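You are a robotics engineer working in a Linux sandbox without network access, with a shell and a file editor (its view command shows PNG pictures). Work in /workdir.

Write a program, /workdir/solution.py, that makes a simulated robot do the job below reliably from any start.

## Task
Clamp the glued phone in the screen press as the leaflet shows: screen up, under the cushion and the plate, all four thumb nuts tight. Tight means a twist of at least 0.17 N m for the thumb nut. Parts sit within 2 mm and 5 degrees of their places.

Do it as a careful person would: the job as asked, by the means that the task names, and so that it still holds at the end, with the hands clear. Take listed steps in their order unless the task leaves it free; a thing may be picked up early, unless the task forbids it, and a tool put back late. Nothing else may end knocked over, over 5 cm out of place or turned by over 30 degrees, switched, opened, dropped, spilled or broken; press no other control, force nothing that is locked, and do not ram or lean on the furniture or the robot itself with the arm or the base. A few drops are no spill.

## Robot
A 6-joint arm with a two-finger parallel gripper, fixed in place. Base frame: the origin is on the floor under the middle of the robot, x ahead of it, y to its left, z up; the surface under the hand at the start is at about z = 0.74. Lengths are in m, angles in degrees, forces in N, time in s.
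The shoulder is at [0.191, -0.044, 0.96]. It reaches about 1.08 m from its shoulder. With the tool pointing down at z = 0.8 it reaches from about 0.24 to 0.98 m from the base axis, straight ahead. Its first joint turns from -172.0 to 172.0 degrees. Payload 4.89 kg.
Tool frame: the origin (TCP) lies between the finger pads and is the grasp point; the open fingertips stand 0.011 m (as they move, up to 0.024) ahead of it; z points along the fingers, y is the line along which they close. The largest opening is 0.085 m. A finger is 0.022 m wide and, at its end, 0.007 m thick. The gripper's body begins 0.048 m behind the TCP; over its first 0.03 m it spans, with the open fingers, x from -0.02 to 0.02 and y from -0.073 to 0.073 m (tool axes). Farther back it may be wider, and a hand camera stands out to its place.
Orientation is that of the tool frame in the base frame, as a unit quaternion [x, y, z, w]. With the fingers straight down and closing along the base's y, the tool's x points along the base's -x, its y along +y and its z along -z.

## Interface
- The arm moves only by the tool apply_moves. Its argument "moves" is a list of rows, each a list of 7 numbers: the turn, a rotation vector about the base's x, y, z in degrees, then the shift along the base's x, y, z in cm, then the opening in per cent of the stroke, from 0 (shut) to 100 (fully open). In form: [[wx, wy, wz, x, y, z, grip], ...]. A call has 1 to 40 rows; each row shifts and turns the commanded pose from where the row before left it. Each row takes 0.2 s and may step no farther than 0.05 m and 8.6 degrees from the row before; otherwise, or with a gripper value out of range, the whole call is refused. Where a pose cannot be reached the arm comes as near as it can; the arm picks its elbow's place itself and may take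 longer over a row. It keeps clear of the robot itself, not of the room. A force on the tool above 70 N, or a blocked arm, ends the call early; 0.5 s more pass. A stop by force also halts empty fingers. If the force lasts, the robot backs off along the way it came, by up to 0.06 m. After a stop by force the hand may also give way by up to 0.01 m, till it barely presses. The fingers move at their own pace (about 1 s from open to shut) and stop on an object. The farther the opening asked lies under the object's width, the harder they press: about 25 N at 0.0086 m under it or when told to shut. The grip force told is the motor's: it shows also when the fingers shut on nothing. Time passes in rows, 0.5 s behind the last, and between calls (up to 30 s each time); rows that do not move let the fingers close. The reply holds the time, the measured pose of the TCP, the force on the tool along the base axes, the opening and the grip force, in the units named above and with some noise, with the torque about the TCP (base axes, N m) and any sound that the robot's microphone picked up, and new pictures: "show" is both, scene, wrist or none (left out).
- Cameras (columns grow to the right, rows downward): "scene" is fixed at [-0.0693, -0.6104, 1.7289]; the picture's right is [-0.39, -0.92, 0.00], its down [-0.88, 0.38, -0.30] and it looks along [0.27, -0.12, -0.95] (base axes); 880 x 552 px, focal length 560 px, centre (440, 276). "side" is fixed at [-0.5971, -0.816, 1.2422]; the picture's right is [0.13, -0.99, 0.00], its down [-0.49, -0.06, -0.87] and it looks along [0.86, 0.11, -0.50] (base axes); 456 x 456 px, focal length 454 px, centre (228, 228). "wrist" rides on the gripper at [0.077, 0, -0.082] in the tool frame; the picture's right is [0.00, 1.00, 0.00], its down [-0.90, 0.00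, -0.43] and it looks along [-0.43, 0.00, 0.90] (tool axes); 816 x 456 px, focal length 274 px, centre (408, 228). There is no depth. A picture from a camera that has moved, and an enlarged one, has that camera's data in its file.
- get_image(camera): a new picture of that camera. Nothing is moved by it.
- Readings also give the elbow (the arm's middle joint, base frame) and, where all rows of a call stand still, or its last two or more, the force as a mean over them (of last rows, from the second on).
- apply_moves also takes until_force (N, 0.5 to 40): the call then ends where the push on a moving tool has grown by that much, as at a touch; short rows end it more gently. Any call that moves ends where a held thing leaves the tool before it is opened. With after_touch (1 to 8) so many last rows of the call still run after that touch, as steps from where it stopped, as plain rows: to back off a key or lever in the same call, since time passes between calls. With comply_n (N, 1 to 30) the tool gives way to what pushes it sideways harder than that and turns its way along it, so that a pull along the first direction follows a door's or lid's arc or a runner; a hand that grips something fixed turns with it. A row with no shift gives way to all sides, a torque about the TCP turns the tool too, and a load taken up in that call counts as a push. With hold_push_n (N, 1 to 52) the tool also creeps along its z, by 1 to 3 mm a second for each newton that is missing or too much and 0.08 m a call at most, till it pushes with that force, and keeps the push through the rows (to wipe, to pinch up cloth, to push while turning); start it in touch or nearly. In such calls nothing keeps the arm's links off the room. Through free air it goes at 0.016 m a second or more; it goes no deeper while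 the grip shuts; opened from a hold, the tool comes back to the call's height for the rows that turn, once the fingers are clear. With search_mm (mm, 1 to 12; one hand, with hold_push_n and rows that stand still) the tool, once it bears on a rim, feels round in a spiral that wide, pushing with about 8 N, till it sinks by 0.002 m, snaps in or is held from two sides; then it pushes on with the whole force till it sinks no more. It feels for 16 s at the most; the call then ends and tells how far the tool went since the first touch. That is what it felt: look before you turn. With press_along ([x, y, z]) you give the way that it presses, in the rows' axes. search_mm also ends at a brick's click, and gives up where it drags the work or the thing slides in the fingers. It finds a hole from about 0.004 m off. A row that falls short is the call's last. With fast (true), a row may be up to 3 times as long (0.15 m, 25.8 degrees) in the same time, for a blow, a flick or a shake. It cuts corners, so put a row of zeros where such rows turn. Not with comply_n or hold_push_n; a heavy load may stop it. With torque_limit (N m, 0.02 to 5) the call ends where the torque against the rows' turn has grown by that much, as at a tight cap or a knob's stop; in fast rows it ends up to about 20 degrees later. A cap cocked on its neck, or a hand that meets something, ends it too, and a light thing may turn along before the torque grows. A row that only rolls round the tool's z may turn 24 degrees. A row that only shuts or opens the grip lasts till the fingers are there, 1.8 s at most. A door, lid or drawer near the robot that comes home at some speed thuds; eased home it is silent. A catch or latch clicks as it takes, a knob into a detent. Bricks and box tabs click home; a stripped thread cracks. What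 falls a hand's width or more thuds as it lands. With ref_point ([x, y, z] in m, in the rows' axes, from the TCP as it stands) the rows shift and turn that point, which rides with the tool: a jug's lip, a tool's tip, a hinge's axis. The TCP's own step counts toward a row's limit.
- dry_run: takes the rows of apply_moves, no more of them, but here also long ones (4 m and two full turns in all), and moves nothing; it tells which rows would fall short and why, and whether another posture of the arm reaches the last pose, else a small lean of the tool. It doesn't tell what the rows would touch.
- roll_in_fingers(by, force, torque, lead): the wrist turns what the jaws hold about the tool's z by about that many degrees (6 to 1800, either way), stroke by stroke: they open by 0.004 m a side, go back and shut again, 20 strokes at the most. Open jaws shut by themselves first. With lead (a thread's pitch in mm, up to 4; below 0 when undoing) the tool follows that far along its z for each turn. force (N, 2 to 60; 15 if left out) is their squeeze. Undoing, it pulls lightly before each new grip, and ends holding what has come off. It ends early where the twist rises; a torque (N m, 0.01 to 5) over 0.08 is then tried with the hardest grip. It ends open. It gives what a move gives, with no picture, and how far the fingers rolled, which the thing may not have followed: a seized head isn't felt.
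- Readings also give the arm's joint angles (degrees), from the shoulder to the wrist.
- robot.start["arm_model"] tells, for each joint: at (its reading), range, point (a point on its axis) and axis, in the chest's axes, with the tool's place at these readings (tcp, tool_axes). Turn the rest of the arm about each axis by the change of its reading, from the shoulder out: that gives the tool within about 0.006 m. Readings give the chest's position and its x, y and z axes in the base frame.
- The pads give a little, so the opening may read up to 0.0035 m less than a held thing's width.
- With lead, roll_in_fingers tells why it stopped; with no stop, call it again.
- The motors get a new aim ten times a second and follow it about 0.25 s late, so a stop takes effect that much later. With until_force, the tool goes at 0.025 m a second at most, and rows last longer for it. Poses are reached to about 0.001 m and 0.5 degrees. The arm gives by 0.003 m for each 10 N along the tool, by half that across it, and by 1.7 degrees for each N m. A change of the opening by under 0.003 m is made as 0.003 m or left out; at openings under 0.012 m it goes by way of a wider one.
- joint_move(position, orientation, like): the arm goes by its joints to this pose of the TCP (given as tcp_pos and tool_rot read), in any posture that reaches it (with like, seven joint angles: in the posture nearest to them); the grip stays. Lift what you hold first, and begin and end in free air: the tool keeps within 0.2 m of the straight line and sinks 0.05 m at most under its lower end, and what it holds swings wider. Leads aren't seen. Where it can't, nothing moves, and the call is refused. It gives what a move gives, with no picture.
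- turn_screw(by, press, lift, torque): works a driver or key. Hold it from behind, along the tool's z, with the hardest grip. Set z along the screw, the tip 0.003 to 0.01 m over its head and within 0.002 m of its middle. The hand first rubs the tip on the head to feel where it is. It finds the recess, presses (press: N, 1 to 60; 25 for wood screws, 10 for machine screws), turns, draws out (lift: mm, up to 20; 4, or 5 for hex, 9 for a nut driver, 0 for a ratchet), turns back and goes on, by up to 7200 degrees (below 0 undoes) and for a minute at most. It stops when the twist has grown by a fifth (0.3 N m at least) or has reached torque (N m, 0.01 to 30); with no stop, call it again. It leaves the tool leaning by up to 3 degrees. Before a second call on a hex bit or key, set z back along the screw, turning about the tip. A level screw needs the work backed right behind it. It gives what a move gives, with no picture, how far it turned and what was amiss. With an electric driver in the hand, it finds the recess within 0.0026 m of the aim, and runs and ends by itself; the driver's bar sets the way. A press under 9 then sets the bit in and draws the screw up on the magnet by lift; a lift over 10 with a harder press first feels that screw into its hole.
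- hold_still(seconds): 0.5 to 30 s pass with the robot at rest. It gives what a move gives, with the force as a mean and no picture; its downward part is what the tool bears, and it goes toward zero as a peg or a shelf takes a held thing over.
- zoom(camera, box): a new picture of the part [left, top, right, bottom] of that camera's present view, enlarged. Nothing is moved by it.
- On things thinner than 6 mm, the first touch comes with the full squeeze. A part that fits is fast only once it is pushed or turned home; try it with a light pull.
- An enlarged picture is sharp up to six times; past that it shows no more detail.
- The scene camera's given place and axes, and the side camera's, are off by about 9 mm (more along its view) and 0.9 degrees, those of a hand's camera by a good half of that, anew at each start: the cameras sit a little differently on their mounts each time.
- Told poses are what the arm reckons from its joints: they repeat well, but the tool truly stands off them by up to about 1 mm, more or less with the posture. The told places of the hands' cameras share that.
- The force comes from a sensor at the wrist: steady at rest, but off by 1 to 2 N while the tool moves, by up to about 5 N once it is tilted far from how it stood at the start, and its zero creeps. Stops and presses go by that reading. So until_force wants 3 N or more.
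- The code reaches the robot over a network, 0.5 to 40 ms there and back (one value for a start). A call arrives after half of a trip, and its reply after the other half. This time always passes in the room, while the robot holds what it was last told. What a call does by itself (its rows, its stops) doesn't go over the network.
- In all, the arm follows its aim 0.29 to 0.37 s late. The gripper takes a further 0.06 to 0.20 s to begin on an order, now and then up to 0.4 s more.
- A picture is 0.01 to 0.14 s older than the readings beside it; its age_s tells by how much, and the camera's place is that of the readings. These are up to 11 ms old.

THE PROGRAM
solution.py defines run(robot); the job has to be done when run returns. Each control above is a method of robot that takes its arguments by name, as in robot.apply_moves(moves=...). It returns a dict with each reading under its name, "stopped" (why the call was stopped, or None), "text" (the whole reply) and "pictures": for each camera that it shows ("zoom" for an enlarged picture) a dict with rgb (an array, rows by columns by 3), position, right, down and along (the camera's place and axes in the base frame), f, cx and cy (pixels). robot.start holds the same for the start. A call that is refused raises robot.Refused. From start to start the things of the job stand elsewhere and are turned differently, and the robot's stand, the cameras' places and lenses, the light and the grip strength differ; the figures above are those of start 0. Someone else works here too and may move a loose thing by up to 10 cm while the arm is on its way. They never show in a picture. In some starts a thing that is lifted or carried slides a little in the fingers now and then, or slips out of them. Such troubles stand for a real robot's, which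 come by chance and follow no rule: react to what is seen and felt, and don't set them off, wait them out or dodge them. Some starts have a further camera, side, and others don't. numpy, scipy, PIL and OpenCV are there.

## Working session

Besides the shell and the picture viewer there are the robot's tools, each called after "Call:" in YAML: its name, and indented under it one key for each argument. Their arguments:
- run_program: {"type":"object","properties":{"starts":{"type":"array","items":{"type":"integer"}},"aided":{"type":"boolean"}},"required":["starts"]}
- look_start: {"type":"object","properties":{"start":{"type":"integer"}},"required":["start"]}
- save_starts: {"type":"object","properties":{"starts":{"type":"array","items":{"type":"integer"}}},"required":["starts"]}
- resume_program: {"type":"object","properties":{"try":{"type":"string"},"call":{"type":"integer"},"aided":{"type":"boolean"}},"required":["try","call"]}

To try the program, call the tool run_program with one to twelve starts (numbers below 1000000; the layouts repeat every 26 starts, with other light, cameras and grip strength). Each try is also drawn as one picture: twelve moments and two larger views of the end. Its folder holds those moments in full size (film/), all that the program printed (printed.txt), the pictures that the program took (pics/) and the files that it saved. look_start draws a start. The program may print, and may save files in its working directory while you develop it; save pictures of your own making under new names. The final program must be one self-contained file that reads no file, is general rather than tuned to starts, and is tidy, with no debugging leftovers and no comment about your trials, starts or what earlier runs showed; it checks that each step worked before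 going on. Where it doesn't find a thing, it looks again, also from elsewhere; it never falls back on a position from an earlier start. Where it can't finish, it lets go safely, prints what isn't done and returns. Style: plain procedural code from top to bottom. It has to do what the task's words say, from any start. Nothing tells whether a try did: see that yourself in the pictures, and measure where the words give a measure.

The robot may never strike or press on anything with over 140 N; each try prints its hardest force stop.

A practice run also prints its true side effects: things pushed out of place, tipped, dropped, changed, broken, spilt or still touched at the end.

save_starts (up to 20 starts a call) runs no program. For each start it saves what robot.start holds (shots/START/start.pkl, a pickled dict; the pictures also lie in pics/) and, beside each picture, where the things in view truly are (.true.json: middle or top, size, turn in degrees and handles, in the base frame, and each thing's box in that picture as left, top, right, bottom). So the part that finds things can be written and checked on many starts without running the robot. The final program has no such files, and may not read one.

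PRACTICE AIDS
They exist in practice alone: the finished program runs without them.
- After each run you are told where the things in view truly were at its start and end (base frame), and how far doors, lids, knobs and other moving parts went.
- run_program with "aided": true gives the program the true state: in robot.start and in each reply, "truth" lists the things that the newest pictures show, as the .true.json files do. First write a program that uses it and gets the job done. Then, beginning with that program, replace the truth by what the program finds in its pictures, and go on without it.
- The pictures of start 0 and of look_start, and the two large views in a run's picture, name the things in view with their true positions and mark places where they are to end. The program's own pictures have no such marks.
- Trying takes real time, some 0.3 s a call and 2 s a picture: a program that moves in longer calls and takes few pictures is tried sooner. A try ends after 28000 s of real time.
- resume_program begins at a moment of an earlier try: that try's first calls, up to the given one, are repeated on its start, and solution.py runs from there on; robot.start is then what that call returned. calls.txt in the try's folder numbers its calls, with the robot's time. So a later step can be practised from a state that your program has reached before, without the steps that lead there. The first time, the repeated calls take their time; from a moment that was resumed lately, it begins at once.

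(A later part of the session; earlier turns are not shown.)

```bash
cd /workdir && cat src/p2.py
```

```text
# ------------------------------------------------------------------- pictures

def picture_from(data):
    axes = np.stack([data["right"], data["down"], data["along"]], 1).astype(float)
    return {"rgb": data["rgb"].astype(np.float32), "size": np.array(data["rgb"].shape[1::-1]),
            "f": data["f"], "centre": np.array([data["cx"], data["cy"]]),
            "pose": (np.array(data["position"], float), Rotation.from_matrix(axes).as_matrix())}


def scene_picture():
    picture = picture_from(state["robot"].get_image(camera="scene")["pictures"]["scene"])
    picture["pose"] = shifted(picture["pose"], state["scene_error"])
    picture["arm"] = arm_for(tool_pose())[3]
    return picture


def camera_at(tool):
    """The hand camera as it truly stands with the tool at this pose."""
    return dict(state["lens"], tool=tool, opening=state["reading"]["gripper_width"],
                pose=nudged(compose(tool, state["mount"]), state["mount_error"]))


def wrist_picture(points=None):
    """A picture from the hand, enlarged so that it just holds the points if any are given."""
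    if points is None:
        data = state["robot"].get_image(camera="wrist")["pictures"]["wrist"]
    else:
        size = state["lens"]["size"]
        pixels = np.clip(project(camera_at(tool_pose()), np.array(points))[0], 0, size)
        half = size * np.clip(np.max((np.ptp(pixels, axis=0) + 30) / size), 1 / 5, 1) / 2
        middle = np.clip((pixels.min(0) + pixels.max(0)) / 2, half, size - half)
        box = [int(round(value)) for value in (*(middle - half), *(middle + half))]
        data = state["robot"].zoom(camera="wrist", box=box)["pictures"]["zoom"]
    picture = picture_from(data)
    camera = camera_at(compose(picture["pose"], invert(state["mount"])))
    return dict(picture, tool=camera["tool"], opening=camera["opening"], pose=camera["pose"])


def project(picture, points):
    """Pixel places and depths of points."""
    local = (points - picture["pose"][0]) @ picture["pose"][1]
    depth = np.maximum(local[..., 2], 1e-3)
    return picture["centre"] + picture["f"] * local[..., :2] / depth[..., None], depth


def in_view(picture, points):
    """Which points lie in the picture and are not hidden by the robot or by what it holds."""
    pixels, _ = project(picture, points)
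    seen = np.all((pixels > 3) & (pixels < picture["size"] - 3), -1)
    eye = picture["pose"][0]
    rays = points - eye
    for centre, radius in picture.get("arm", []):
        seen &= np.linalg.norm(np.cross(rays, centre - eye), axis=-1) > \
            (radius + 0.025) * np.linalg.norm(rays, axis=-1)
    if "tool" in picture:
        position, axes = picture["tool"]
        start, way = (eye - position) @ axes, rays @ axes
        gap, tip = picture["opening"] / 2, finger_length(picture["opening"])
        for x in (0.011, 0.0, -0.011):
            share = (x - start[0]) / np.minimum(way[..., 0], -1e-6)
            y, z = np.abs(start[1] + share * way[..., 1]), start[2] + share * way[..., 2]
            outer = gap + np.interp(z, [-0.04, -0.015, 0.008, tip], [0.075, 0.035, 0.016, 0.010])
            finger = (z < tip + 0.002) & (y > gap - 0.0005) & (y < outer)
            seen &= (share > 1) | ~(finger | (z < -0.036))
    if "held" in picture:
        kind, (position, axes) = picture["held"]
        start, way = (eye - position) @ axes, rays @ axes
        for z in (0.0, 0.01):
            spot = start[:2] + way[..., :2] * ((z - start[2]) / way[..., 2:])
            seen &= np.any(np.abs(spot) > np.array(SIZE[kind][:2]) + 0.002, -1)
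    return seen


# ----------------------------------------------------- finding parts by colour

def ramp(value, zero, one):
    return np.clip((value - zero) / (one - zero), 0, 1).astype(np.float32)


def colour_layers(picture):
    """How well each pixel fits each material. Colours are taken relative to the green bench."""
    if "layers" not in picture:
        level = np.log(cv2.GaussianBlur(picture["rgb"], (0, 0), 1.0) + 12)
        red, blue, light = level[..., 0] - level[..., 1], level[..., 2] - level[..., 1], level[..., 1]
        bench = (red + blue < -0.2) & (red < -0.05) & (blue < -0.06) & (blue > -0.4) & (light > np.log(50))
        if not bench.any():
            bench[:] = True
        red, blue, light = (part - np.median(part[bench]) for part in (red, blue, light))

        def near(r, b, full, none):
            return ramp(np.hypot(red - r, blue - b), none, full)

        grey = ramp(red + blue, 0.14, 0.22) * near(0.17, 0.21, 0.25, 0.35)
        white = near(0.2, 0.16, 0.09, 0.13) * ramp(light, -0.25, -0.1)
        glare = near(0.22, -0.2, 0.32, 0.45) * ramp(red, 0.08, 0.14) * ramp(light, 0.15, 0.3) * (1 - 0.25 * white)
        picture["layers"] = {
            "bench": near(0.0, -0.005, 0.06, 0.10) * ramp(light, -1.3, -1.0),
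            "glass": np.maximum(near(0.03, 0.125, 0.06, 0.10) * ramp(light, -0.7, -0.5), 0.8 * white),
            "white": white,
            "dark": grey * ramp(light, -0.15, -0.35),
            "blue": near(-0.54, 0.52, 0.3, 0.45),
            "orange": near(0.68, -0.72, 0.22, 0.32),
            "brass": np.maximum(near(0.37, -0.62, 0.22, 0.32), glare),
            "yellow": ramp(red - blue, 0.35, 0.7),
            "tinted": ramp(red - blue, 0.04, 0.10) * ramp(red, 0.12, 0.2)}
    return picture["layers"]


def top_view(picture, middle, half, cell, height):
    """Grid points on a level plane, which of them are seen, and a function that maps a layer on them."""
    steps = np.arange(-half, half + cell / 2, cell)
    x, y = np.meshgrid(middle[0] + steps, middle[1] + steps)
    points = np.stack([x, y, np.full_like(x, state["bench"] + height)], -1)
    pixels = np.clip(project(picture, points)[0] - 0.5, -9, 9999).astype(np.float32)
    eye = picture["pose"][0]
    seen = in_view(picture, points) & (np.hypot(x - eye[0], y - eye[1]) < 1.5 * (eye[2] - points[..., 2]))
    return points, seen, lambda layer: cv2.remap(layer, pixels, None, cv2.INTER_LINEAR) * seen


def pattern_for(kind, layers):
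    """A part's look from above: the height to view it at, and bands (layer, inner, outer half size)."""
    def around(own):
        return np.maximum(layers["bench"], 0.62 * (1 - np.maximum(own, layers["white"])))

    if kind == "nut":
        return 0.011, [(layers["brass"], (0.003, 0.003), (0.0115, 0.0115)),
                       (around(np.maximum(layers["brass"], layers["orange"])), (0.017, 0.017), (0.026, 0.026))]
    if kind == "plate":
        return 0.02, [(layers["dark"], (0, 0), (0.028, 0.009)),
                      (np.maximum(layers["glass"], 0.6 * (1 - layers["dark"])), (0.033, 0.014), (0.07, 0.042))]
    if kind == "base":
        core = layers[("blue", "dark", "orange", "tinted")[min(len(state["done"]), 3)]]
        return 0.02, [(np.minimum(1.2 * core, 1), (0, 0), (0.066, 0.028)),
                      (1 - layers["bench"], (0.074, 0.036), (0.088, 0.054)),
                      (around(layers["dark"]), (0.096, 0.062), (0.11, 0.076))]
    own = layers["dark" if kind == "phone" else "orange"]
    return 0.007, [(own, (0, 0), (0.067, 0.0285)), (around(own), (0.071, 0.033), (0.082, 0.044))]


def sightings(picture, kind, middle, half, lift=0.0):
    """Places near middle where the picture shows such a part so far over the bench, as (score, pose)."""
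    cell = 0.002 if half < 0.3 else 0.003
    height, bands = pattern_for(kind, colour_layers(picture))
    points, seen, mapped = top_view(picture, middle, half + SIZE[kind][0], cell, height + lift)
    views = [mapped(layer) for layer, _, _ in bands]
    reach = int(np.hypot(*bands[-1][2]) / cell) + 1
    x, y = np.meshgrid(*[np.arange(-reach, reach + 1) * cell] * 2)
    best, best_yaw = np.zeros(seen.shape, np.float32), np.zeros(seen.shape)
    for yaw in [0] if kind == "nut" else range(0, 180, 5):
        c, s, _ = direction(yaw)
        u, v = (np.hypot(x, y),) * 2 if kind == "nut" else (np.abs(c * x + s * y), np.abs(c * y - s * x))
        score = 1.0
        for view, (_, inner, outer) in zip(views, bands):
            band = (u < outer[0]) & (v < outer[1]) & ((u >= inner[0]) | (v >= inner[1]))
            kernel = (band / band.sum()).astype(np.float32)
            mean, share = (cv2.filter2D(image, -1, kernel, borderType=cv2.BORDER_CONSTANT)
                           for image in (view, seen.astype(np.float32)))
            score = score * mean / np.maximum(share, 0.75)
        best_yaw[score > best] = yaw
        best = np.maximum(best, score)
    found = []
    while best.max() > 0.42 and len(found) < 12:
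        peak = np.unravel_index(best.argmax(), best.shape)
        if on_open_bench(points[peak]):
            found.append((best[peak], lying(points[peak], best_yaw[peak], lift)))
        best[apart(points.transpose(2, 0, 1), points[peak]) < 1.5 * SIZE[kind][0]] = 0
    return found


def match_on_rim(picture, guess):
    """The pose of a nut that stands on its rim near the guess, and how well its outline agrees, from 0 to 1."""
    cell, eye, middle = 0.0004, picture["pose"][0], guess[0] + RIM * guess[1][:, 2]
    points, _, mapped = top_view(picture, middle, 0.03, cell, middle[2] - state["bench"])
    yellow, results = mapped(colour_layers(picture)["yellow"]), []
    for heading in range(0, 360, 4):
        pose, drawn = tipped(lying(middle, heading, lift_of("nut", guess)), 90), np.zeros_like(yellow)
        for radius, ends in ((0.0123, (0.0053, 0.0147)), (0.0075, (0.0, 0.005))):
            ring = np.array([radius * direction(angle) + z * UP for angle in range(0, 360, 15) for z in ends])
            rays = pose[0] + ring @ pose[1].T - eye
            cells = (eye + rays * (middle[2] - eye[2]) / rays[:, 2:] - points[0, 0])[:, :2] / cell
            cv2.fillConvexPoly(drawn, cv2.convexHull(np.round(cells).astype(np.int32)), 1.0)
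        errors = cv2.matchTemplate(yellow, drawn[25:-25, 25:-25], cv2.TM_SQDIFF) / drawn.sum()
        row, column = np.unravel_index(errors.argmin(), errors.shape)
        results.append((shifted(pose, cell * np.array([column - 25, row - 25, 0])), 1 - 3 * errors.min()))
    return max(results, key=lambda result: result[1])


def has_own_colour(picture, kind, pose):
    """Whether the picture shows a part's top at this pose: a plain orange cushion, a blank screen or a dark handle."""
    halves = np.abs(HANDLE[:, :2]).max(0) if kind == "plate" else SIZE[kind][:2]
    x, y = np.meshgrid(*[np.linspace(-0.85, 0.85, 20) * half for half in halves])
    points = pose[0] + np.stack([x, y, np.full_like(x, SIZE[kind][2])], -1) @ pose[1].T
    columns, rows = project(picture, points[in_view(picture, points)])[0].astype(int).T
    blue, bench, yellow = (colour_layers(picture)[name][rows, columns].sum() for name in ("blue", "bench", "yellow"))
    return yellow > 0.8 * len(rows) if kind == "cushion" else blue + bench + yellow < 0.08 * len(rows)


def on_open_bench(point):
    """Within the bench's outline and not where a leaflet's drawings appear."""
    for foot, along, length, facing in state["boards"]:
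        behind, offset = (foot - point) @ facing, (point - foot) @ along
        if behind > 0.005 and -0.3 * behind < offset < length + 0.3 * behind:
            return False
    return cv2.pointPolygonTest(state["outline"], (float(point[0]), float(point[1])), False) > 0


def scene_middle(picture):
    eye, axes = picture["pose"]
    return eye + axes[:, 2] * (state["bench"] - eye[2]) / axes[2, 2]


def longest_run(points, cell):
    """The longest unbroken straight run among the points: their indices in order, and its direction."""
    run, way = [], None
    for angle in range(180):
        along, across = points @ direction(angle), points @ direction(angle + 90)
        counts, levels = np.histogram(across, np.arange(across.min(), across.max() + 3 * cell, cell))
        line = np.flatnonzero(np.abs(across - levels[np.argmax(counts[1:] + counts[:-1]) + 1]) < 1.3 * cell)
        line = line[np.argsort(along[line])]
        piece = max(np.split(line, np.flatnonzero(np.diff(along[line]) > 0.06) + 1), key=len)
        if len(piece) > len(run):
            run, way = piece, direction(angle)
    return run, way


def survey_bench(picture):
    """Notes the bench's outline and the foot lines of the leaflet boards that face the work."""
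    cell, middle, layers = 0.004, scene_middle(picture), colour_layers(picture)
    points, seen, mapped = top_view(picture, middle, 0.8, cell, 0.0)
    bench = cv2.morphologyEx((mapped(layers["bench"]) > 0.5).astype(np.uint8), cv2.MORPH_OPEN, np.ones((5, 5)))
    _, labels, stats, _ = cv2.connectedComponentsWithStats(bench)
    bench = (stats[labels, cv2.CC_STAT_AREA] * cell ** 2 > 0.02) & (bench > 0)
    if not bench.any():
        raise Mishap("the scene camera doesn't show the bench")
    state["outline"] = cv2.convexHull(points[bench][:, :2].astype(np.float32))
    white = cv2.morphologyEx((mapped(layers["white"]) > 0.5).astype(np.uint8), cv2.MORPH_CLOSE, np.ones((5, 5)))
    border = (white > cv2.erode(white, np.ones((3, 3)))) & (cv2.dilate(bench.astype(np.uint8), np.ones((9, 9))) > 0)
    left, boards = points[border], []
    while len(left) > 25:
        run, along = longest_run(left, cell)
        if len(run) < 22:
            break
        foot, facing = left[run[0]], np.cross(UP, along)
        length = (left[run[-1]] - foot) @ along
        foot = foot + facing * np.mean((left[run] - foot) @ facing)
        u, v = np.meshgrid(np.linspace(0.1, 0.9, 20) * length, np.linspace(0.01, 0.16, 16))

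        def behind(image, way):
            cells = (foot + u[..., None] * along - v[..., None] * way - points[0, 0]) / cell
            return map_coordinates(image.astype(float), [cells[..., 1], cells[..., 0]], order=0).sum()

        if behind(bench, facing) > behind(bench, -facing):
            facing = -facing
        in_line = not boards or (facing @ boards[0][3] > 0.85 and (foot - boards[0][0]) @ boards[0][3] < 0.17)
        if in_line and behind(white, facing) > 0.3 * behind(seen, facing):
            boards.append((foot - 0.01 * along, along, length + 0.02, facing))
        left = np.delete(left, run, 0)
    state["boards"] = boards


def note_clutter(picture):
    """Updates the map of what covers the bench."""
    _, seen, mapped = top_view(picture, state["middle"], 0.7, 0.005, 0.0)
    state["clutter"][seen] = mapped(1 - colour_layers(picture)["bench"])[seen]


def clutter_at(points):
    cells = (np.asarray(points)[..., :2] - state["middle"][:2] + 0.7) / 0.005
    return ramp(map_coordinates(state["clutter"], [cells[..., 1], cells[..., 0]], order=1, cval=1.0), 0.4, 0.8)


# ------------------------------------------------------ fitting parts by edges

# Weights on red, green and blue, and on their logarithms, whose differences shadows don't change.
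DARK, GREY, BLACK = (0, -1, 0, 0, 0, 0), (0, 0, 0, 1, -2, 1), (0, -0.3, 0, 0.5, -1.2, 0.5)
BLUE, NOT_BLUE = (-0.7, 0, 0.7, 0, 0, 0), (0.3, -0.3, -0.7, 0, 0, 0)
BRASS, NOT_BRASS = (0.88, 0, -0.45, 0, 0, 0), (-0.88, 0, 0.45, 0, 0, 0)
YELLOW = (0.3, 0, -0.15, 0.35, 0.35, -0.7)
ORANGE, GLASS, STEEL = (0.7, -0.35, -0.35, 0, 0, 0), (0, -0.5, 1.3, 0, 0, 0), (1, 0, -0.3, 0, 0, 0)


def rim(half_x, half_y, radius, low, top, colour, keep=None, gap=0.003):
    """Samples round a rounded block, one a row: x, y, outward normal, low and top height, and
    the colour weights that fall on leaving the block. A low of nan leaves out the near side."""
    rows = []
    for quarter in range(4):
        out, along = direction(90 * quarter)[:2], direction(90 * quarter + 90)[:2]
        depth, length = (half_x, half_y) if quarter % 2 == 0 else (half_y, half_x)
        for offset in np.arange(-(length - radius) + gap / 2, length - radius, gap):
            rows.append([*(depth * out + offset * along), *out])
        count = int(np.pi / 2 * radius / gap)
        for angle in (np.arange(count) + 0.5) * 90 / max(count, 1):
            normal = direction(90 * quarter + angle)[:2]
            rows.append([*((depth - radius) * out + (length - radius) * along + radius * normal), *normal])
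    return np.array([[*row, low, top, *colour] for row in rows if keep is None or keep(*row[:2])])


SLAB = rim(0.0897, 0.0557, 0.006, 0.0113, 0.0131, GREY)
HANDLE = rim(0.0279, 0.0089, 0.004, 0.008, 0.0313, DARK, gap=0.002)
BORE = rim(0.00315, 0.00315, 0.00315, 0.015, 0.015, NOT_BRASS, gap=0.0008)
EDGES = {
    "base": np.vstack([SLAB, rim(0.0741, 0.0351, 0.002, 0.016, 0.017, BLUE,
                                 keep=lambda x, y: abs(x) < 0.04 or abs(y) < 0.007)]),
    "phone": rim(0.0677, 0.029, 0.006, 0.001, 0.0095, BLACK),
    "cushion": rim(0.0678, 0.0293, 0.006, 0.0005, 0.0088, ORANGE),
    "plate": np.vstack([HANDLE, rim(0.0859, 0.0557, 0.001, np.nan, 0.008, GLASS, gap=0.004)]),
    "nut": np.vstack([BORE, rim(0.01175, 0.01175, 0.01175, np.nan, 0.0147, BRASS, gap=0.0015)])}
# The outline of a loose nut that stands upright, and of one that lies on its top.
LOOSE_NUT = [np.vstack([BORE, rim(0.0122, 0.0122, 0.0122, low, low + 0.009, YELLOW, gap=0.0015)])
             for low in (0.0055, 0.0005)]
STUD = rim(0.003, 0.003, 0.003, STUD_TOP - 0.002, STUD_TOP - 0.002, STEEL, gap=0.0008)
# The parts as they show in the press, and the press as it shows with 0 to 3 parts in it.
SEATED = dict(EDGES, phone=rim(0.0677, 0.029, 0.006, 0.001, 0.0095, NOT_BLUE))
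PRESS = [EDGES["base"], SLAB, SLAB, EDGES["plate"] + SEAT["plate"] * np.isin(range(12), (4, 5))]

# How far a fit may stray along and about the part's axes (metres and radians).
ON_BENCH = np.array([0.02, 0.02, 1e-5, 1e-5, 1e-5, 0.2])
LEVEL = np.array([0.02, 0.02, 0.02, 1e-5, 1e-5, 0.2])
ANYWHERE = np.array([0.02, 0.02, 0.02, 0.15, 0.15, 0.2])
IN_HAND = np.array([0.006, 0.001, 0.002, 0.01, 0.1, 0.02])
NUT_IN_HAND = np.array([0.006, 0.001, 0.002, 0.003, 0.006, 1e-5])
NEAR_SEAT = np.array([0.005, 0.005, 0.003, 0.02, 0.02, 0.1])
ON_STUD = np.array([0.01, 0.01, 0.0003, 1e-5, 1e-5, 1e-5])


def mark_edges(picture, edges, pose, reach):
    """Looks across each visible edge sample, up to reach, for the step in colour.
    Gives the samples (part's axes), the pixels found, the way across, which were found
    and which lie on the part's ends."""
    eye = compose(invert(pose), picture["pose"])[0]
    near_side = np.sum((eye[:2] - edges[:, :2]) * edges[:, 2:4], 1) > 0
    samples = np.column_stack([edges[:, :2], np.where(near_side, edges[:, 4], edges[:, 5])])
    use = np.isfinite(samples[:, 2])
    use[use] = in_view(picture, pose[0] + samples[use] @ pose[1].T)
    edges, samples = edges[use], samples[use]
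    ends = np.abs(edges[:, 2]) > np.abs(edges[:, 3])
    if len(samples) < 6:
        return samples, samples[:, :2], samples[:, :2], np.zeros_like(ends), ends
    points = pose[0] + samples @ pose[1].T
    pixels, depth = project(picture, points)
    along = project(picture, points + 1e-4 * (edges[:, [3, 2]] * [-1, 1]) @ pose[1][:, :2].T)[0] - pixels
    along /= np.linalg.norm(along, axis=1, keepdims=True)
    across = along[:, ::-1] * [-1, 1]
    span = np.clip(reach * picture["f"] / depth, 1.5, 80)
    steps = np.arange(-np.ceil(span.max()) - 4, np.ceil(span.max()) + 4.1, 0.5)
    grid = pixels[:, None, None] + steps[None, :, None, None] * across[:, None, None] + \
        np.arange(-3, 4)[None, None, :, None] * along[:, None, None]
    colours = cv2.remap(picture["rgb"], (grid.reshape(len(grid), -1, 2) - 0.5).astype(np.float32), None,
                        cv2.INTER_LINEAR, borderMode=cv2.BORDER_REPLICATE)
    colours = colours.reshape(*grid.shape[:3], 3).mean(2)
    profile = np.einsum("nsc,nc->ns", np.dstack([colours, 100 * np.log(colours + 12)]), edges[:, 6:])
    fall = -2 * gaussian_filter1d(profile, 2.0, axis=1, order=1)
    peaks = (fall >= np.roll(fall, 1, 1)) & (fall > np.roll(fall, -1, 1)) & (np.abs(steps) <= span[:, None])
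    rating = np.where(peaks & (fall > 1.8), np.sqrt(np.abs(fall)) * (1 - 0.5 * (steps / span[:, None]) ** 2), 0)
    rows, best = np.arange(len(rating)), np.clip(rating.argmax(1), 1, len(steps) - 2)
    before, top, after = (fall[rows, best + k] for k in (-1, 0, 1))
    offset = steps[best] + 0.25 * np.clip((after - before) / np.maximum(2 * top - before - after, 1e-6), -1, 1)
    return samples, pixels + offset[:, None] * across, across, rating.max(1) > 0, ends


def edge_misfit(picture, pose, marks):
    """How far, in metres, each edge that was found lies from where the pose puts it."""
    samples, pixels, across, found, _ = marks
    expected, depth = project(picture, pose[0] + samples[found] @ pose[1].T)
    return np.sum((expected - pixels[found]) * across[found], 1) * depth / picture["f"]


def solve(misfit, values, slack, scale, trust=30):
    """Robust least squares. The values keep near zero within slack; the misfits count as trust readings."""
    for _ in range(5):
        errors = misfit(values)
        slopes = np.stack([(misfit(values + 1e-6 * unit) - errors) / 1e-6 for unit in np.eye(len(values))], 1)
        weights = trust / max(len(errors), 1) / 0.0003 ** 2 / (1 + (errors / scale) ** 2) ** 2
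        values = values - np.linalg.solve(slopes.T * weights @ slopes + np.diag(slack ** -2),
                                          slopes.T * weights @ errors + values / slack ** 2)
    return values


def fit(picture, edges, guess, slack, reach):
    """Fits the edges to the picture from a guess that is right to within reach.
    Gives the pose and the share of the visible edges that agree with it; ends count as much as sides."""
    change = np.zeros(6)
    while True:
        marks = mark_edges(picture, edges, nudged(guess, change), reach)
        if marks[3].sum() < 6:
            return guess, 0.0
        change = solve(lambda values: edge_misfit(picture, nudged(guess, values), marks), change, slack, reach / 2)
        if reach < 0.001:
            break
        reach *= 0.6
    pose = nudged(guess, change)
    grain = np.linalg.norm(pose[0] - picture["pose"][0]) / picture["f"]
    agree, ends = marks[3].copy(), marks[4]
    agree[marks[3]] = np.abs(edge_misfit(picture, pose, marks)) < 0.0003 + 0.4 * grain
    return pose, np.sqrt(np.prod([agree[group].sum() / max(group.sum(), 6) for group in (ends, ~ends)]))


def fit_around(picture, edges, guess, slack, reach):
    """Like fit, but as long as little agrees it also starts from places round the guess."""
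    best = fit(picture, edges, guess, slack, reach)
    for angle in (0, 180, 90, 270, 45, 225, 135, 315):
        if best[1] < 0.75:
            other = fit(picture, edges, shifted(guess, 1.5 * reach * direction(yaw_of(guess) + angle)), slack, reach)
            best = other if other[1] > best[1] + 0.05 else best
    return best
```

```bash
cd /workdir && cat src/dev.py && cat tl.sh && cat e50.py && cat ed.py && cat mkres.py && ./tl.sh runs/028_start62 && ./tl.sh runs/028_start63 && ./tl.sh runs/028_start56 && ls runs/028_start62 | head -20
```

```text
# ---- dev instrumentation
import functools, pickle, time as _time
_log = open('log.txt', 'w'); _depth = [0]; _n = [0]
def log(*a): print(f"{state.get('reading', {}).get('time_s', 0):7.1f}", '  ' * _depth[0], *a, file=_log, flush=True)
def _f(x):
    if isinstance(x, tuple) and len(x) == 2 and isinstance(x[1], np.ndarray) and x[1].shape == (3, 3):
        t = min(tilt_of(x), 180 - tilt_of(x))
        return f"({x[0][0]:.4f},{x[0][1]:.4f},{x[0][2]:.4f} y{yaw_of(x):.1f} t{t:.1f})"
    if isinstance(x, (tuple, list)): return '[' + ' '.join(map(_f, x[:6])) + ']'
    if isinstance(x, dict): return 'pic' + str(x.get('n', ''))
    if isinstance(x, np.ndarray): return str(np.round(x, 4).tolist()) if x.size < 10 else f'<{len(x)}>'
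    if isinstance(x, (float, np.floating)): return f'{x:.4g}'
    return getattr(x, '__name__', str(x))
def _trace(name, enter=True):
    fn = globals()[name]
    @functools.wraps(fn)
    def w(*a, **k):
        if enter: log(name, *map(_f, a))
        _depth[0] += 1
        try: r = fn(*a, **k)
        except Exception as e:
            log('!!', name, repr(e)[:200]); raise
        finally: _depth[0] -= 1
        if not enter: log(name, *map(_f, a), '->', _f(r))
        elif r is not None: log('<-', _f(r))
        return r
    globals()[name] = w
_fit, _send, _go, _wp, _sm, _ch = fit, send, go, wrist_picture, solve_mount, check_held
def wrist_picture(points=None):
    p = _wp(points); _n[0] += 1; p['n'] = _n[0]
    cv2.imwrite(f'w{_n[0]:03d}.jpg', p['rgb'][..., ::-1].astype(np.uint8), [cv2.IMWRITE_JPEG_QUALITY, 97])
    pickle.dump(({k: v for k, v in p.items() if k != 'rgb'}, {k: v for k, v in state.items() if k not in ('robot', 'reading', 'clutter')}), open(f'w{_n[0]:03d}.pkl', 'wb'))
    return p
def fit(picture, edges, guess, slack, reach):
    pose, share = _fit(picture, edges, guess, slack, reach)
    d = compose(invert(guess), pose)
    log(f"fit w{picture.get('n')} e{len(edges)} s{slack[2]:g} share {share:.2f} d", np.round(d[0] * 1e3, 1), np.round(Rotation.from_matrix(d[1]).as_rotvec(degrees=True), 1), _f(pose))
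    return pose, share
def send(rows, **o):
    r = _send(rows, **o); q = state['reading']
    if o or r: log('send', len(rows), o, _f(tool_pose()), 'F', q['contact_force'], 'w', q['gripper_width'], (r or '')[:70])
    return r
def go(end):
    t = state['reading']['time_s']; c = state.get('calls', 0); _go(end); h = tool_pose()
    log('go', _f(end), 'miss', np.round((h[0] - end[0]) * 1e3, 1), round(float(np.linalg.norm(rotation_between(h[1], end[1]))), 2), f"{state['reading']['time_s'] - t:.1f}s j7 {joints()[6]:.0f} cl {clearance(end):.3f}")
def solve_mount(v):
    _sm(v); log('mount', np.round(state['mount_error'] * 1e3, 2), 'bench', round(state['bench'], 5), _f(state['base']))
def check_held(p):
    _ch(p); log('held', _f(state['held'][1]), 'w', state['reading']['gripper_width'])
for _name in 'survey calibrate swing_to find pick put_down push_off move_nut withdraw drag_nearer ready_press place is_seated put_in start_nut run_down reach_nut put_nut_on twist snug turn_further make_safe look_at_press lower_onto thread_takes'.split(): _trace(_name)
for _name in 'sightings best_slide spot measure_nut'.split(): _trace(_name, False)
_run = run
def run(robot):
    t = _time.time(); _run(robot); print(f"sim {state['reading']['time_s']:.0f}s real {_time.time() - t:.0f}s pics {_n[0]}")
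#!/bin/bash
# tightening summary of run folders
for d in "$@"; do echo "== $d"; python3 - "$d" <<'P'
import re,sys
out=[];cur=None
for l in open(sys.argv[1]+'/log.txt'):
    m=re.match(r'\s*[\d.]+ ( *)(twist|turn_further|snug) (\d)(?: ([\d.]+) ([\d.]+))?',l)
    if m:
        if m[2]=='twist': cur=len(m[1]); out.append(('s' if float(m[4])<.1 else 'T' if float(m[5])>80 else 'V')+m[3]+':')
        elif m[2]=='turn_further': out.append('F'+m[3])
        continue
    m=re.match(r'\s*[\d.]+ ( *)<- ([\d.inf-]+)$',l)
    if m and cur is not None and len(m[1])==cur: out[-1]+='%.0f'%float(m[2]); cur=None
print(' '.join(out))
P
done

def run(robot):
    begin(robot); survey(); state["boards"] = []
    home = with_roll(at_height((0.25, -0.6), 0.2), 0); go(home)
    out = []
    for h, lean, head in ((0.035, 0, 0), (0.105, 0, 0), (0.035, 10, -140)):
        for y in np.arange(-0.35, -0.86, -0.05):
            line = ''
            for x in np.arange(-0.25, 0.16, 0.04):
                end = with_roll(at_height((x, y), h), 0) if not lean else (at_height((x, y), h), tool_axes(head, lean))
                # along an arc about the hub
                r = apart(end[0], state["hub"]); mid = (at_height(state["hub"] + r * direction(-75), 0.15), end[1])
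                b = bearing(end[0] - state["hub"])
                poses = route(mid, 0.2) + [(at_height(state["hub"] + r * direction(a), h), end[1]) for a in np.linspace(-75, b, 8)]
                rows = rows_through(poses)
                t = robot.dry_run(moves=[[*map(float, q[:3]), *map(float, 100 * q[3:]), 100] for q in rows[:40]])["text"]
                out.append((h, lean, x, y, clearance(end), arm_for(end)[:3], t))
    pickle.dump(out, open('map.pkl', 'wb')); print(out[0][-1][:600]); print(out[60][-1][:600]); print(out[9][-1][:600])
def sub(f,a,b,n=1):
    s=open(f).read(); assert s.count(a)>=1,(f,a)
    if n==1: assert s.count(a)==1,(f,a,s.count(a))
    open(f,'w').write(s.replace(a,b))
def swap(f,name,new):
    import re
    s=open(f).read(); m=re.search(r'^def '+name+r'\(.*?(?=^\S|\Z)',s,re.S|re.M) if False else None
    i=s.index('def '+name+'('); assert i==0 or s[i-1]=='\n'
    j=s.find('\n\n\n',i); j=len(s.rstrip('\n')) if j<0 else j
    open(f,'w').write(s[:i]+new.strip('\n')+s[j:])
P1,P2,P3,P4=[f'src/p{i}.py' for i in (1,2,3,4)]
# usage: mkres.py RUN WN body.py  -> builds solution.py that restores the state of picture WN and runs body(robot)
import sys,pickle,base64,subprocess
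run,n,body=sys.argv[1],int(sys.argv[2]),sys.argv[3]
d,st=pickle.load(open(f'runs/{run}/w{n:03d}.pkl','rb'))
b=base64.b64encode(pickle.dumps(st)).decode()
open('ov.py','w').write(f'''
import base64
def restore(robot):
    state.clear(); state.update(pickle.loads(base64.b64decode("{b}")))
    state.setdefault("strays", {k: [] for k in SIZE}); state.setdefault("bumps", []); state.update(robot=robot, reading=robot.start, clutter=np.zeros((281, 281), np.float32))
    state["opening"] = robot.start["gripper_width"]
'''+open(body).read()+'''
def run(robot):
    restore(robot); body(robot)
''')
subprocess.run(['./mk.sh','dev','ov.py'])
== runs/028_start62
s0:inf s0:19 s1:17 s2:135 s3:290 T0:2 T1:inf T2:inf T3:4 T0:2 T1:inf T2:27 T3:47 F0 F1 F2 F3 F0 F1 F2 F3 V0:inf V1:52 V2:57 V3:inf F0 F1 F2 F3 V0:18 V1:60 V2:31 V3:20 F0 F1 F2 F3 V0:inf V1:inf V2:29 V3:28 F0 F1 F2 F3 V0:16 V1:inf V2:33 V3:24
== runs/028_start63
s0:inf s0:1 s1:163 s2:200 s3:260 T0:1 T1:85 T2:inf T3:8 T0:4 T1:24 T2:29 T3:2 F0 F1 F2 F3 F0 F1 F2 F3 V0:11 V1:19 V2:1 V3:inf F0 F1 F3 V0:1 V1:26 V2:20 V3:12 F1 F2 F3 V0:21 V1:21 V2:1 V3:0 F0 F1 V0:1 V1:6 V2:0 V3:2
== runs/028_start56
s0:261 s1:167 s2:183 s3:252 T0:2 T1:22 T2:75 T3:3 T0:10 T1:58 T2:5 T3:1 F0 F1 F2 F3 F0 F1 F2 F3 V0:7 V1:10 V2:14 V3:0 F1 F2 V0:0 V1:0 V2:0 V3:22 F3 V0:0 V1:0 V2:1 V3:1
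calls.txt
film
film.png
log.txt
pics
printed.txt
solution.py
w001.jpg
w001.pkl
w002.jpg
w002.pkl
w003.jpg
w003.pkl
w004.jpg
w004.pkl
w005.jpg
w005.pkl
w006.jpg
w006.pkl
w007.jpg
```

```bash
cd /workdir && cat runs/028_start62/printed.txt; grep -v -E "^ *[0-9.]* *(fit|sightings)" runs/028_start62/log.txt | awk '/snug 0/{f=1} f' | grep -v -E " go |reach_nut|<- True" | cut -c1-220 | head -150
```

```text
Mishap: the cushion is no longer where it was seen.
Mishap: the nut slipped out of the fingers.
Giving up: the twist on a nut stays too low.
Not done: nuts tightened.
sim 1467s real 2976s pics 106
  677.8  snug 0
  677.8    twist 0 0.07 290 12
  691.3        send 7 {'until_force': 4.0} (0.8939,0.0276,0.8107 y-47.1 t0.2) F [0.0, 0.5, 0.5] w 0.039 
  702.4      send 25 {'torque_limit': 0.07} (0.8940,0.0284,0.8101 y22.8 t0.3) F [2.5, 3.2, 0.0] w 0.024 
  703.5    <- inf
  703.5    twist 0 0.07 290 12
  717.0        send 7 {'until_force': 4.0} (0.8936,0.0281,0.8111 y-37.5 t0.3) F [0.3, 0.2, 0.3] w 0.0384 
  719.5      send 25 {'torque_limit': 0.11000000000000001} (0.8935,0.0278,0.8109 y-56.3 t0.3) F [0.5, 0.3, 0.1] w 0.0243 stopped in row 3: the torque grew by the amount asked; the commanded p
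  720.6    <- 18.9
  720.6  snug 1
  720.6    twist 1 0.07 290 12
  727.1        send 7 {'until_force': 4.0} (0.7432,-0.0489,0.8110 y-55.7 t0.5) F [0.5, 0.5, 0.1] w 0.0384 
  729.6      send 25 {'torque_limit': 0.06000000000000001} (0.7431,-0.0490,0.8109 y-72.4 t0.5) F [0.7, 0.7, 0.3] w 0.025 stopped in row 3: the torque grew by the amount asked; the commanded p
  730.6    <- 16.6
  730.6  snug 2
  730.6    twist 2 0.07 290 12
  737.1        send 7 {'until_force': 4.0} (0.8858,-0.0593,0.8112 y-53.2 t0.2) F [0.4, 0.6, 0.4] w 0.0387 
  742.6      send 25 {'torque_limit': 0.060000000000000005} (0.8869,-0.0596,0.8109 y172.1 t0.4) F [0.4, 0.4, 0.2] w 0.025 stopped in row 13: the torque grew by the amount asked; the commanded 
  743.7    <- 134.8
  743.7  snug 3
  743.7    twist 3 0.07 290 12
  753.1        send 7 {'until_force': 4.0} (0.7495,0.0386,0.8113 y-48.5 t0.0) F [0.3, 0.5, 0.3] w 0.0387 
  761.5      send 25 {'torque_limit': 0.09000000000000001} (0.7500,0.0391,0.8106 y22.3 t0.1) F [0.1, 0.6, 0.3] w 0.025 stopped in row 25: the torque grew by the amount asked; the commanded 
  762.8    <- 289.7
  762.8  twist 0 0.18 90 6
  771.1      send 7 {'until_force': 4.0} (0.8936,0.0280,0.8109 y123.7 t0.4) F [0.3, 0.6, 0.2] w 0.0387 
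  773.4    send 16 {'torque_limit': 0.19} (0.8935,0.0279,0.8110 y121.6 t0.4) F [0.6, 0.2, 0.1] w 0.0243 stopped in row 3: the torque grew by the amount asked; the commanded p
  774.4  <- 2.1
  774.4  twist 1 0.18 90 6
  781.0      send 7 {'until_force': 4.0} (0.7433,-0.0488,0.8113 y107.8 t0.3) F [0.5, 0.4, 0.0] w 0.0384 
  786.2    send 16 {'torque_limit': 0.18} (0.7427,-0.0487,0.8111 y18.2 t0.3) F [-2.5, 1.4, 0.3] w 0.025 
  787.2  <- inf
  787.2  twist 2 0.18 90 6
  795.4      send 7 {'until_force': 4.0} (0.8875,-0.0598,0.8109 y112.0 t0.3) F [0.5, 0.2, 0.5] w 0.0387 
  802.1    send 16 {'torque_limit': 0.19} (0.8873,-0.0597,0.8105 y22.3 t0.3) F [-3.0, 2.0, 0.6] w 0.0243 
  803.2  <- inf
  803.2  twist 3 0.18 90 6
  811.4      send 7 {'until_force': 4.0} (0.7503,0.0388,0.8113 y112.2 t0.4) F [0.4, 0.5, 0.0] w 0.0384 
  813.6    send 16 {'torque_limit': 0.13999999999999999} (0.7498,0.0388,0.8114 y108.5 t0.6) F [0.5, 0.4, -0.3] w 0.0243 stopped in row 3: the torque grew by the amount asked; the commanded p
  814.7  <- 3.6
  814.7  twist 0 0.18 90 6
  821.2      send 7 {'until_force': 4.0} (0.8943,0.0287,0.8109 y121.7 t0.3) F [0.4, 0.4, 0.5] w 0.0384 
  823.5    send 16 {'torque_limit': 0.15999999999999998} (0.8937,0.0276,0.8108 y119.3 t0.5) F [0.3, 0.1, 0.0] w 0.0243 stopped in row 3: the torque grew by the amount asked; the commanded p
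  824.7  <- 1.8
  824.7  twist 1 0.18 90 6
  831.2      send 7 {'until_force': 4.0} (0.7428,-0.0490,0.8114 y108.1 t0.5) F [0.6, 0.5, 0.6] w 0.0387 
  836.8    send 16 {'torque_limit': 0.16999999999999998} (0.7424,-0.0488,0.8112 y18.3 t0.2) F [0.3, -0.1, 0.4] w 0.025 
  837.9  <- inf
  837.9  twist 2 0.18 90 6
  846.0      send 7 {'until_force': 4.0} (0.8865,-0.0602,0.8105 y112.3 t0.3) F [0.3, 0.1, 0.5] w 0.0387 
  849.4    send 16 {'torque_limit': 0.19} (0.8862,-0.0602,0.8105 y85.7 t0.3) F [0.6, 0.5, 0.4] w 0.024 stopped in row 6: the torque grew by the amount asked; the commanded p
  850.6  <- 26.7
  850.6  twist 3 0.18 90 6
  857.2      send 7 {'until_force': 4.0} (0.7503,0.0380,0.8113 y108.8 t0.2) F [0.0, 0.6, 0.4] w 0.0384 
  861.8    send 16 {'torque_limit': 0.19} (0.7491,0.0378,0.8114 y62.0 t0.3) F [0.2, 0.8, 0.3] w 0.024 stopped in row 10: the torque grew by the amount asked; the commanded 
  862.9  <- 46.9
  862.9  turn_further 0
  873.3      send 7 {'until_force': 4.0} (0.8934,0.0284,0.8110 y-120.7 t0.1) F [0.1, 0.4, 0.4] w 0.0384 
  876.6    send 9 {'until_force': 4.0} (0.8932,0.0283,0.8066 y-120.7 t0.1) F [0.0, 0.3, 1.2] w 0.0294 stopped in row 9: the force on the tool changed by as much as was aske
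  880.8    send 11 {'hold_push_n': 6} (0.8934,0.0281,0.8069 y-150.7 t0.3) F [-0.4, 0.5, 5.0] w 0.025 
  882.5  turn_further 1
  889.0      send 7 {'until_force': 4.0} (0.7432,-0.0484,0.8111 y-131.9 t0.1) F [0.4, 0.7, 0.7] w 0.0387 
  892.6    send 9 {'until_force': 4.0} (0.7434,-0.0485,0.8069 y-131.9 t0.0) F [0.7, 0.6, 1.2] w 0.0294 stopped in row 9: the force on the tool changed by as much as was aske
  896.8    send 11 {'hold_push_n': 6} (0.7432,-0.0484,0.8071 y-161.9 t0.2) F [-1.7, 1.4, 4.7] w 0.025 
  898.5  turn_further 2
  905.6      send 7 {'until_force': 4.0} (0.8864,-0.0592,0.8102 y145.8 t0.2) F [0.0, 0.5, 0.8] w 0.0384 
  909.1    send 9 {'until_force': 4.0} (0.8864,-0.0592,0.8069 y145.8 t0.2) F [0.2, 0.4, 1.6] w 0.0294 stopped in row 8: the force on the tool changed by as much as was aske
  913.3    send 11 {'hold_push_n': 6} (0.8864,-0.0593,0.8073 y115.9 t0.2) F [-1.2, -0.2, 6.2] w 0.025 
  914.8  turn_further 3
  921.4      send 7 {'until_force': 4.0} (0.7504,0.0390,0.8104 y151.9 t0.3) F [0.3, 0.2, 0.4] w 0.0387 
  924.5    send 9 {'until_force': 4.0} (0.7505,0.0391,0.8066 y151.8 t0.3) F [-0.2, 0.5, 1.1] w 0.0294 stopped in row 7: the force on the tool changed by as much as was aske
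  928.5    send 11 {'hold_push_n': 6} (0.7500,0.0386,0.8069 y122.4 t0.2) F [-3.5, -2.5, 7.6] w 0.0243 
  930.2  turn_further 0
  938.9      send 7 {'until_force': 4.0} (0.8935,0.0283,0.8115 y-120.9 t0.4) F [-0.2, 0.5, 0.4] w 0.039 
  942.5    send 9 {'until_force': 4.0} (0.8936,0.0283,0.8063 y-120.9 t0.4) F [0.1, 0.6, 1.0] w 0.0304 stopped in row 9: the force on the tool changed by as much as was aske
  946.9    send 11 {'hold_push_n': 6} (0.8937,0.0283,0.8067 y-150.3 t0.2) F [-2.1, 1.4, 6.2] w 0.025 
  948.6  turn_further 1
  955.1      send 7 {'until_force': 4.0} (0.7436,-0.0482,0.8111 y-131.7 t0.3) F [0.2, 0.3, 0.7] w 0.0387 
  958.6    send 9 {'until_force': 4.0} (0.7439,-0.0484,0.8069 y-131.7 t0.3) F [0.3, 0.1, 0.6] w 0.0294 stopped in row 8: the force on the tool changed by as much as was aske
  962.7    send 11 {'hold_push_n': 6} (0.7439,-0.0483,0.8073 y-161.4 t0.2) F [-1.4, 0.5, 5.4] w 0.0243 
  964.2  turn_further 2
  971.3      send 7 {'until_force': 4.0} (0.8869,-0.0593,0.8103 y145.7 t0.2) F [0.4, 0.7, 0.1] w 0.039 
  974.8    send 9 {'until_force': 4.0} (0.8870,-0.0590,0.8067 y145.7 t0.2) F [0.3, 0.7, 0.7] w 0.0304 stopped in row 9: the force on the tool changed by as much as was aske
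  978.9    send 11 {'hold_push_n': 6} (0.8872,-0.0603,0.8068 y115.8 t0.2) F [-1.9, -2.8, 3.7] w 0.0243 
  980.6  turn_further 3
  987.3      send 7 {'until_force': 4.0} (0.7499,0.0384,0.8113 y152.2 t0.2) F [0.1, 0.7, 0.4] w 0.0397 
  990.7    send 9 {'until_force': 4.0} (0.7501,0.0388,0.8065 y152.7 t0.2) F [0.8, 0.4, 1.0] w 0.0304 stopped in row 9: the force on the tool changed by as much as was aske
  994.9    send 11 {'hold_push_n': 6} (0.7498,0.0383,0.8070 y122.6 t0.4) F [-0.9, 0.8, 5.1] w 0.0243 
  996.5  twist 0 0.18 69 2
 1003.1      send 7 {'until_force': 4.0} (0.8936,0.0285,0.8111 y119.6 t0.4) F [-0.3, 0.2, 0.5] w 0.0384 
 1014.0    send 35 {'torque_limit': 0.28} (0.8934,0.0287,0.8104 y51.0 t0.6) F [3.0, 0.7, -1.2] w 0.0243 
 1015.1  <- inf
 1015.1  twist 1 0.18 69 2
 1021.6      send 7 {'until_force': 4.0} (0.7435,-0.0491,0.8107 y78.8 t0.0) F [0.0, 0.5, 0.2] w 0.0387 
 1031.0    send 35 {'torque_limit': 0.16999999999999998} (0.7435,-0.0486,0.8103 y27.2 t0.3) F [0.8, 0.9, 0.0] w 0.0243 stopped in row 28: the torque grew by the amount asked; the commanded 
 1032.3  <- 51.7
 1032.3  twist 2 0.18 69 2
 1039.7      send 7 {'until_force': 4.0} (0.8870,-0.0595,0.8107 y86.2 t0.4) F [0.1, 0.2, 0.3] w 0.0384 
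 1051.6    send 35 {'torque_limit': 0.2} (0.8873,-0.0588,0.8107 y29.5 t0.3) F [-1.7, 1.7, 5.1] w 0.0243 stopped in row 30: the torque grew by the amount asked; the commanded 
 1052.9  <- 56.7
 1052.9  twist 3 0.18 69 2
 1060.2      send 7 {'until_force': 4.0} (0.7495,0.0396,0.8114 y92.2 t0.4) F [-0.1, 0.2, 0.6] w 0.0384 
 1072.8    send 35 {'torque_limit': 0.25} (0.7498,0.0393,0.8110 y23.5 t0.2) F [-1.3, 0.0, 2.7] w 0.025 
 1074.1  <- inf
 1074.1  turn_further 0
 1085.1      send 7 {'until_force': 4.0} (0.8934,0.0271,0.8111 y-129.1 t0.6) F [-0.2, -0.1, 0.8] w 0.039 
 1088.9    send 9 {'until_force': 4.0} (0.8934,0.0270,0.8064 y-129.1 t0.4) F [-0.5, 0.4, 0.9] w 0.0301 stopped in row 9: the force on the tool changed by as much as was aske
 1093.0    send 11 {'hold_push_n': 6} (0.8931,0.0282,0.8067 y-159.1 t0.3) F [-2.9, 3.2, 6.6] w 0.0243 
 1094.5  turn_further 1
 1101.2      send 7 {'until_force': 4.0} (0.7428,-0.0482,0.8113 y-122.8 t0.3) F [-0.3, -0.1, 0.6] w 0.039 
 1104.3    send 9 {'until_force': 4.0} (0.7430,-0.0484,0.8069 y-122.8 t0.3) F [0.0, -0.1, 0.8] w 0.0304 stopped in row 8: the force on the tool changed by as much as was aske
 1108.5    send 11 {'hold_push_n': 6} (0.7431,-0.0484,0.8072 y-152.6 t0.0) F [-1.1, 1.2, 5.2] w 0.0243 
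 1110.2  turn_further 2
 1117.5      send 7 {'until_force': 4.0} (0.8863,-0.0592,0.8108 y149.4 t0.2) F [0.1, 0.1, 0.4] w 0.039 
 1121.0    send 9 {'until_force': 4.0} (0.8866,-0.0591,0.8065 y149.4 t0.4) F [0.0, 0.2, 1.2] w 0.0304 stopped in row 9: the force on the tool changed by as much as was aske
 1125.2    send 11 {'hold_push_n': 6} (0.8865,-0.0602,0.8073 y120.0 t0.4) F [-0.9, -2.7, 6.3] w 0.0243 
 1126.6  turn_further 3
 1133.1      send 7 {'until_force': 4.0} (0.7502,0.0395,0.8100 y143.2 t0.0) F [-0.2, 0.4, 0.7] w 0.039 
 1136.4    send 9 {'until_force': 4.0} (0.7503,0.0395,0.8066 y143.2 t0.0) F [-0.4, 0.1, 1.1] w 0.0304 stopped in row 8: the force on the tool changed by as much as was aske
 1140.5    send 11 {'hold_push_n': 6} (0.7497,0.0388,0.8070 y113.4 t0.1) F [-1.5, -0.4, 7.1] w 0.0243 
 1142.0  twist 0 0.18 69 2
 1148.4      send 7 {'until_force': 4.0} (0.8938,0.0287,0.8105 y111.3 t0.1) F [0.2, 0.5, 0.3] w 0.039 
 1152.5    send 35 {'torque_limit': 0.16999999999999998} (0.8927,0.0294,0.8081 y93.0 t0.3) F [-2.7, 0.4, 0.8] w 0.0243 stopped in row 11: the torque grew by the amount asked; the commanded 
 1154.5  <- 18.4
 1154.5  twist 1 0.18 69 2
 1161.0      send 7 {'until_force': 4.0} (0.7440,-0.0482,0.8110 y87.2 t0.3) F [-0.1, 0.2, 0.2] w 0.039 
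 1171.7    send 35 {'torque_limit': 0.13999999999999999} (0.7431,-0.0481,0.8108 y26.9 t0.3) F [-1.4, 0.8, 0.1] w 0.0243 stopped in row 32: the torque grew by the amount asked; the commanded 
 1173.0  <- 60.3
 1173.0  twist 2 0.18 69 2
 1180.3      send 7 {'until_force': 4.0} (0.8866,-0.0586,0.8104 y90.3 t0.3) F [-0.6, 0.5, 0.3] w 0.0384 
 1186.5    send 35 {'torque_limit': 0.10999999999999999} (0.8860,-0.0591,0.8101 y58.9 t0.3) F [1.0, -0.2, -0.1] w 0.0243 stopped in row 17: the torque grew by the amount asked; the commanded 
 1187.6  <- 31.4
 1187.6  twist 3 0.18 69 2
 1194.1      send 7 {'until_force': 4.0} (0.7501,0.0391,0.8103 y83.4 t0.1) F [-0.3, 0.4, -0.1] w 0.0384 
 1198.9    send 35 {'torque_limit': 0.09999999999999999} (0.7490,0.0391,0.8096 y63.9 t0.1) F [0.8, 0.9, 0.1] w 0.024 stopped in row 12: the torque grew by the amount asked; the commanded 
 1200.1  <- 19.5
 1200.1  turn_further 0
 1210.5      send 7 {'until_force': 4.0} (0.8931,0.0279,0.8104 y-116.9 t0.3) F [-0.2, 0.4, 0.2] w 0.0384 
 1213.9    send 9 {'until_force': 4.0} (0.8932,0.0280,0.8063 y-117.3 t0.2) F [-0.4, 0.4, 0.9] w 0.0304 stopped in row 9: the force on the tool changed by as much as was aske
 1217.8    send 11 {'hold_push_n': 6} (0.8932,0.0281,0.8067 y-146.8 t0.2) F [-1.5, 0.9, 6.0] w 0.0243 
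 1219.3  turn_further 1
 1225.8      send 7 {'until_force': 4.0} (0.7427,-0.0481,0.8113 y-122.8 t0.5) F [-0.1, 0.5, 0.0] w 0.039 
 1228.9    send 9 {'until_force': 4.0} (0.7429,-0.0480,0.8069 y-122.8 t0.5) F [0.0, 0.3, 0.5] w 0.0304 stopped in row 7: the force on the tool changed by as much as was aske
 1233.1    send 11 {'hold_push_n': 6} (0.7426,-0.0479,0.8072 y-152.8 t0.2) F [-2.6, 1.7, 6.4] w 0.0243 
 1234.6  turn_further 2
 1241.9      send 7 {'until_force': 4.0} (0.8861,-0.0601,0.8112 y149.1 t0.0) F [-0.6, 0.0, -0.1] w 0.039 
 1245.5    send 9 {'until_force': 4.0} (0.8861,-0.0603,0.8066 y148.6 t0.1) F [-0.6, 0.5, 0.9] w 0.0304 stopped in row 9: the force on the tool changed by as much as was aske
 1249.6    send 11 {'hold_push_n': 6} (0.8856,-0.0604,0.8070 y119.3 t0.3) F [-1.7, 0.3, 5.6] w 0.0243 
 1251.3  turn_further 3
 1258.0      send 7 {'until_force': 4.0} (0.7495,0.0390,0.8112 y153.8 t0.0) F [0.0, 0.3, 0.2] w 0.039 
```

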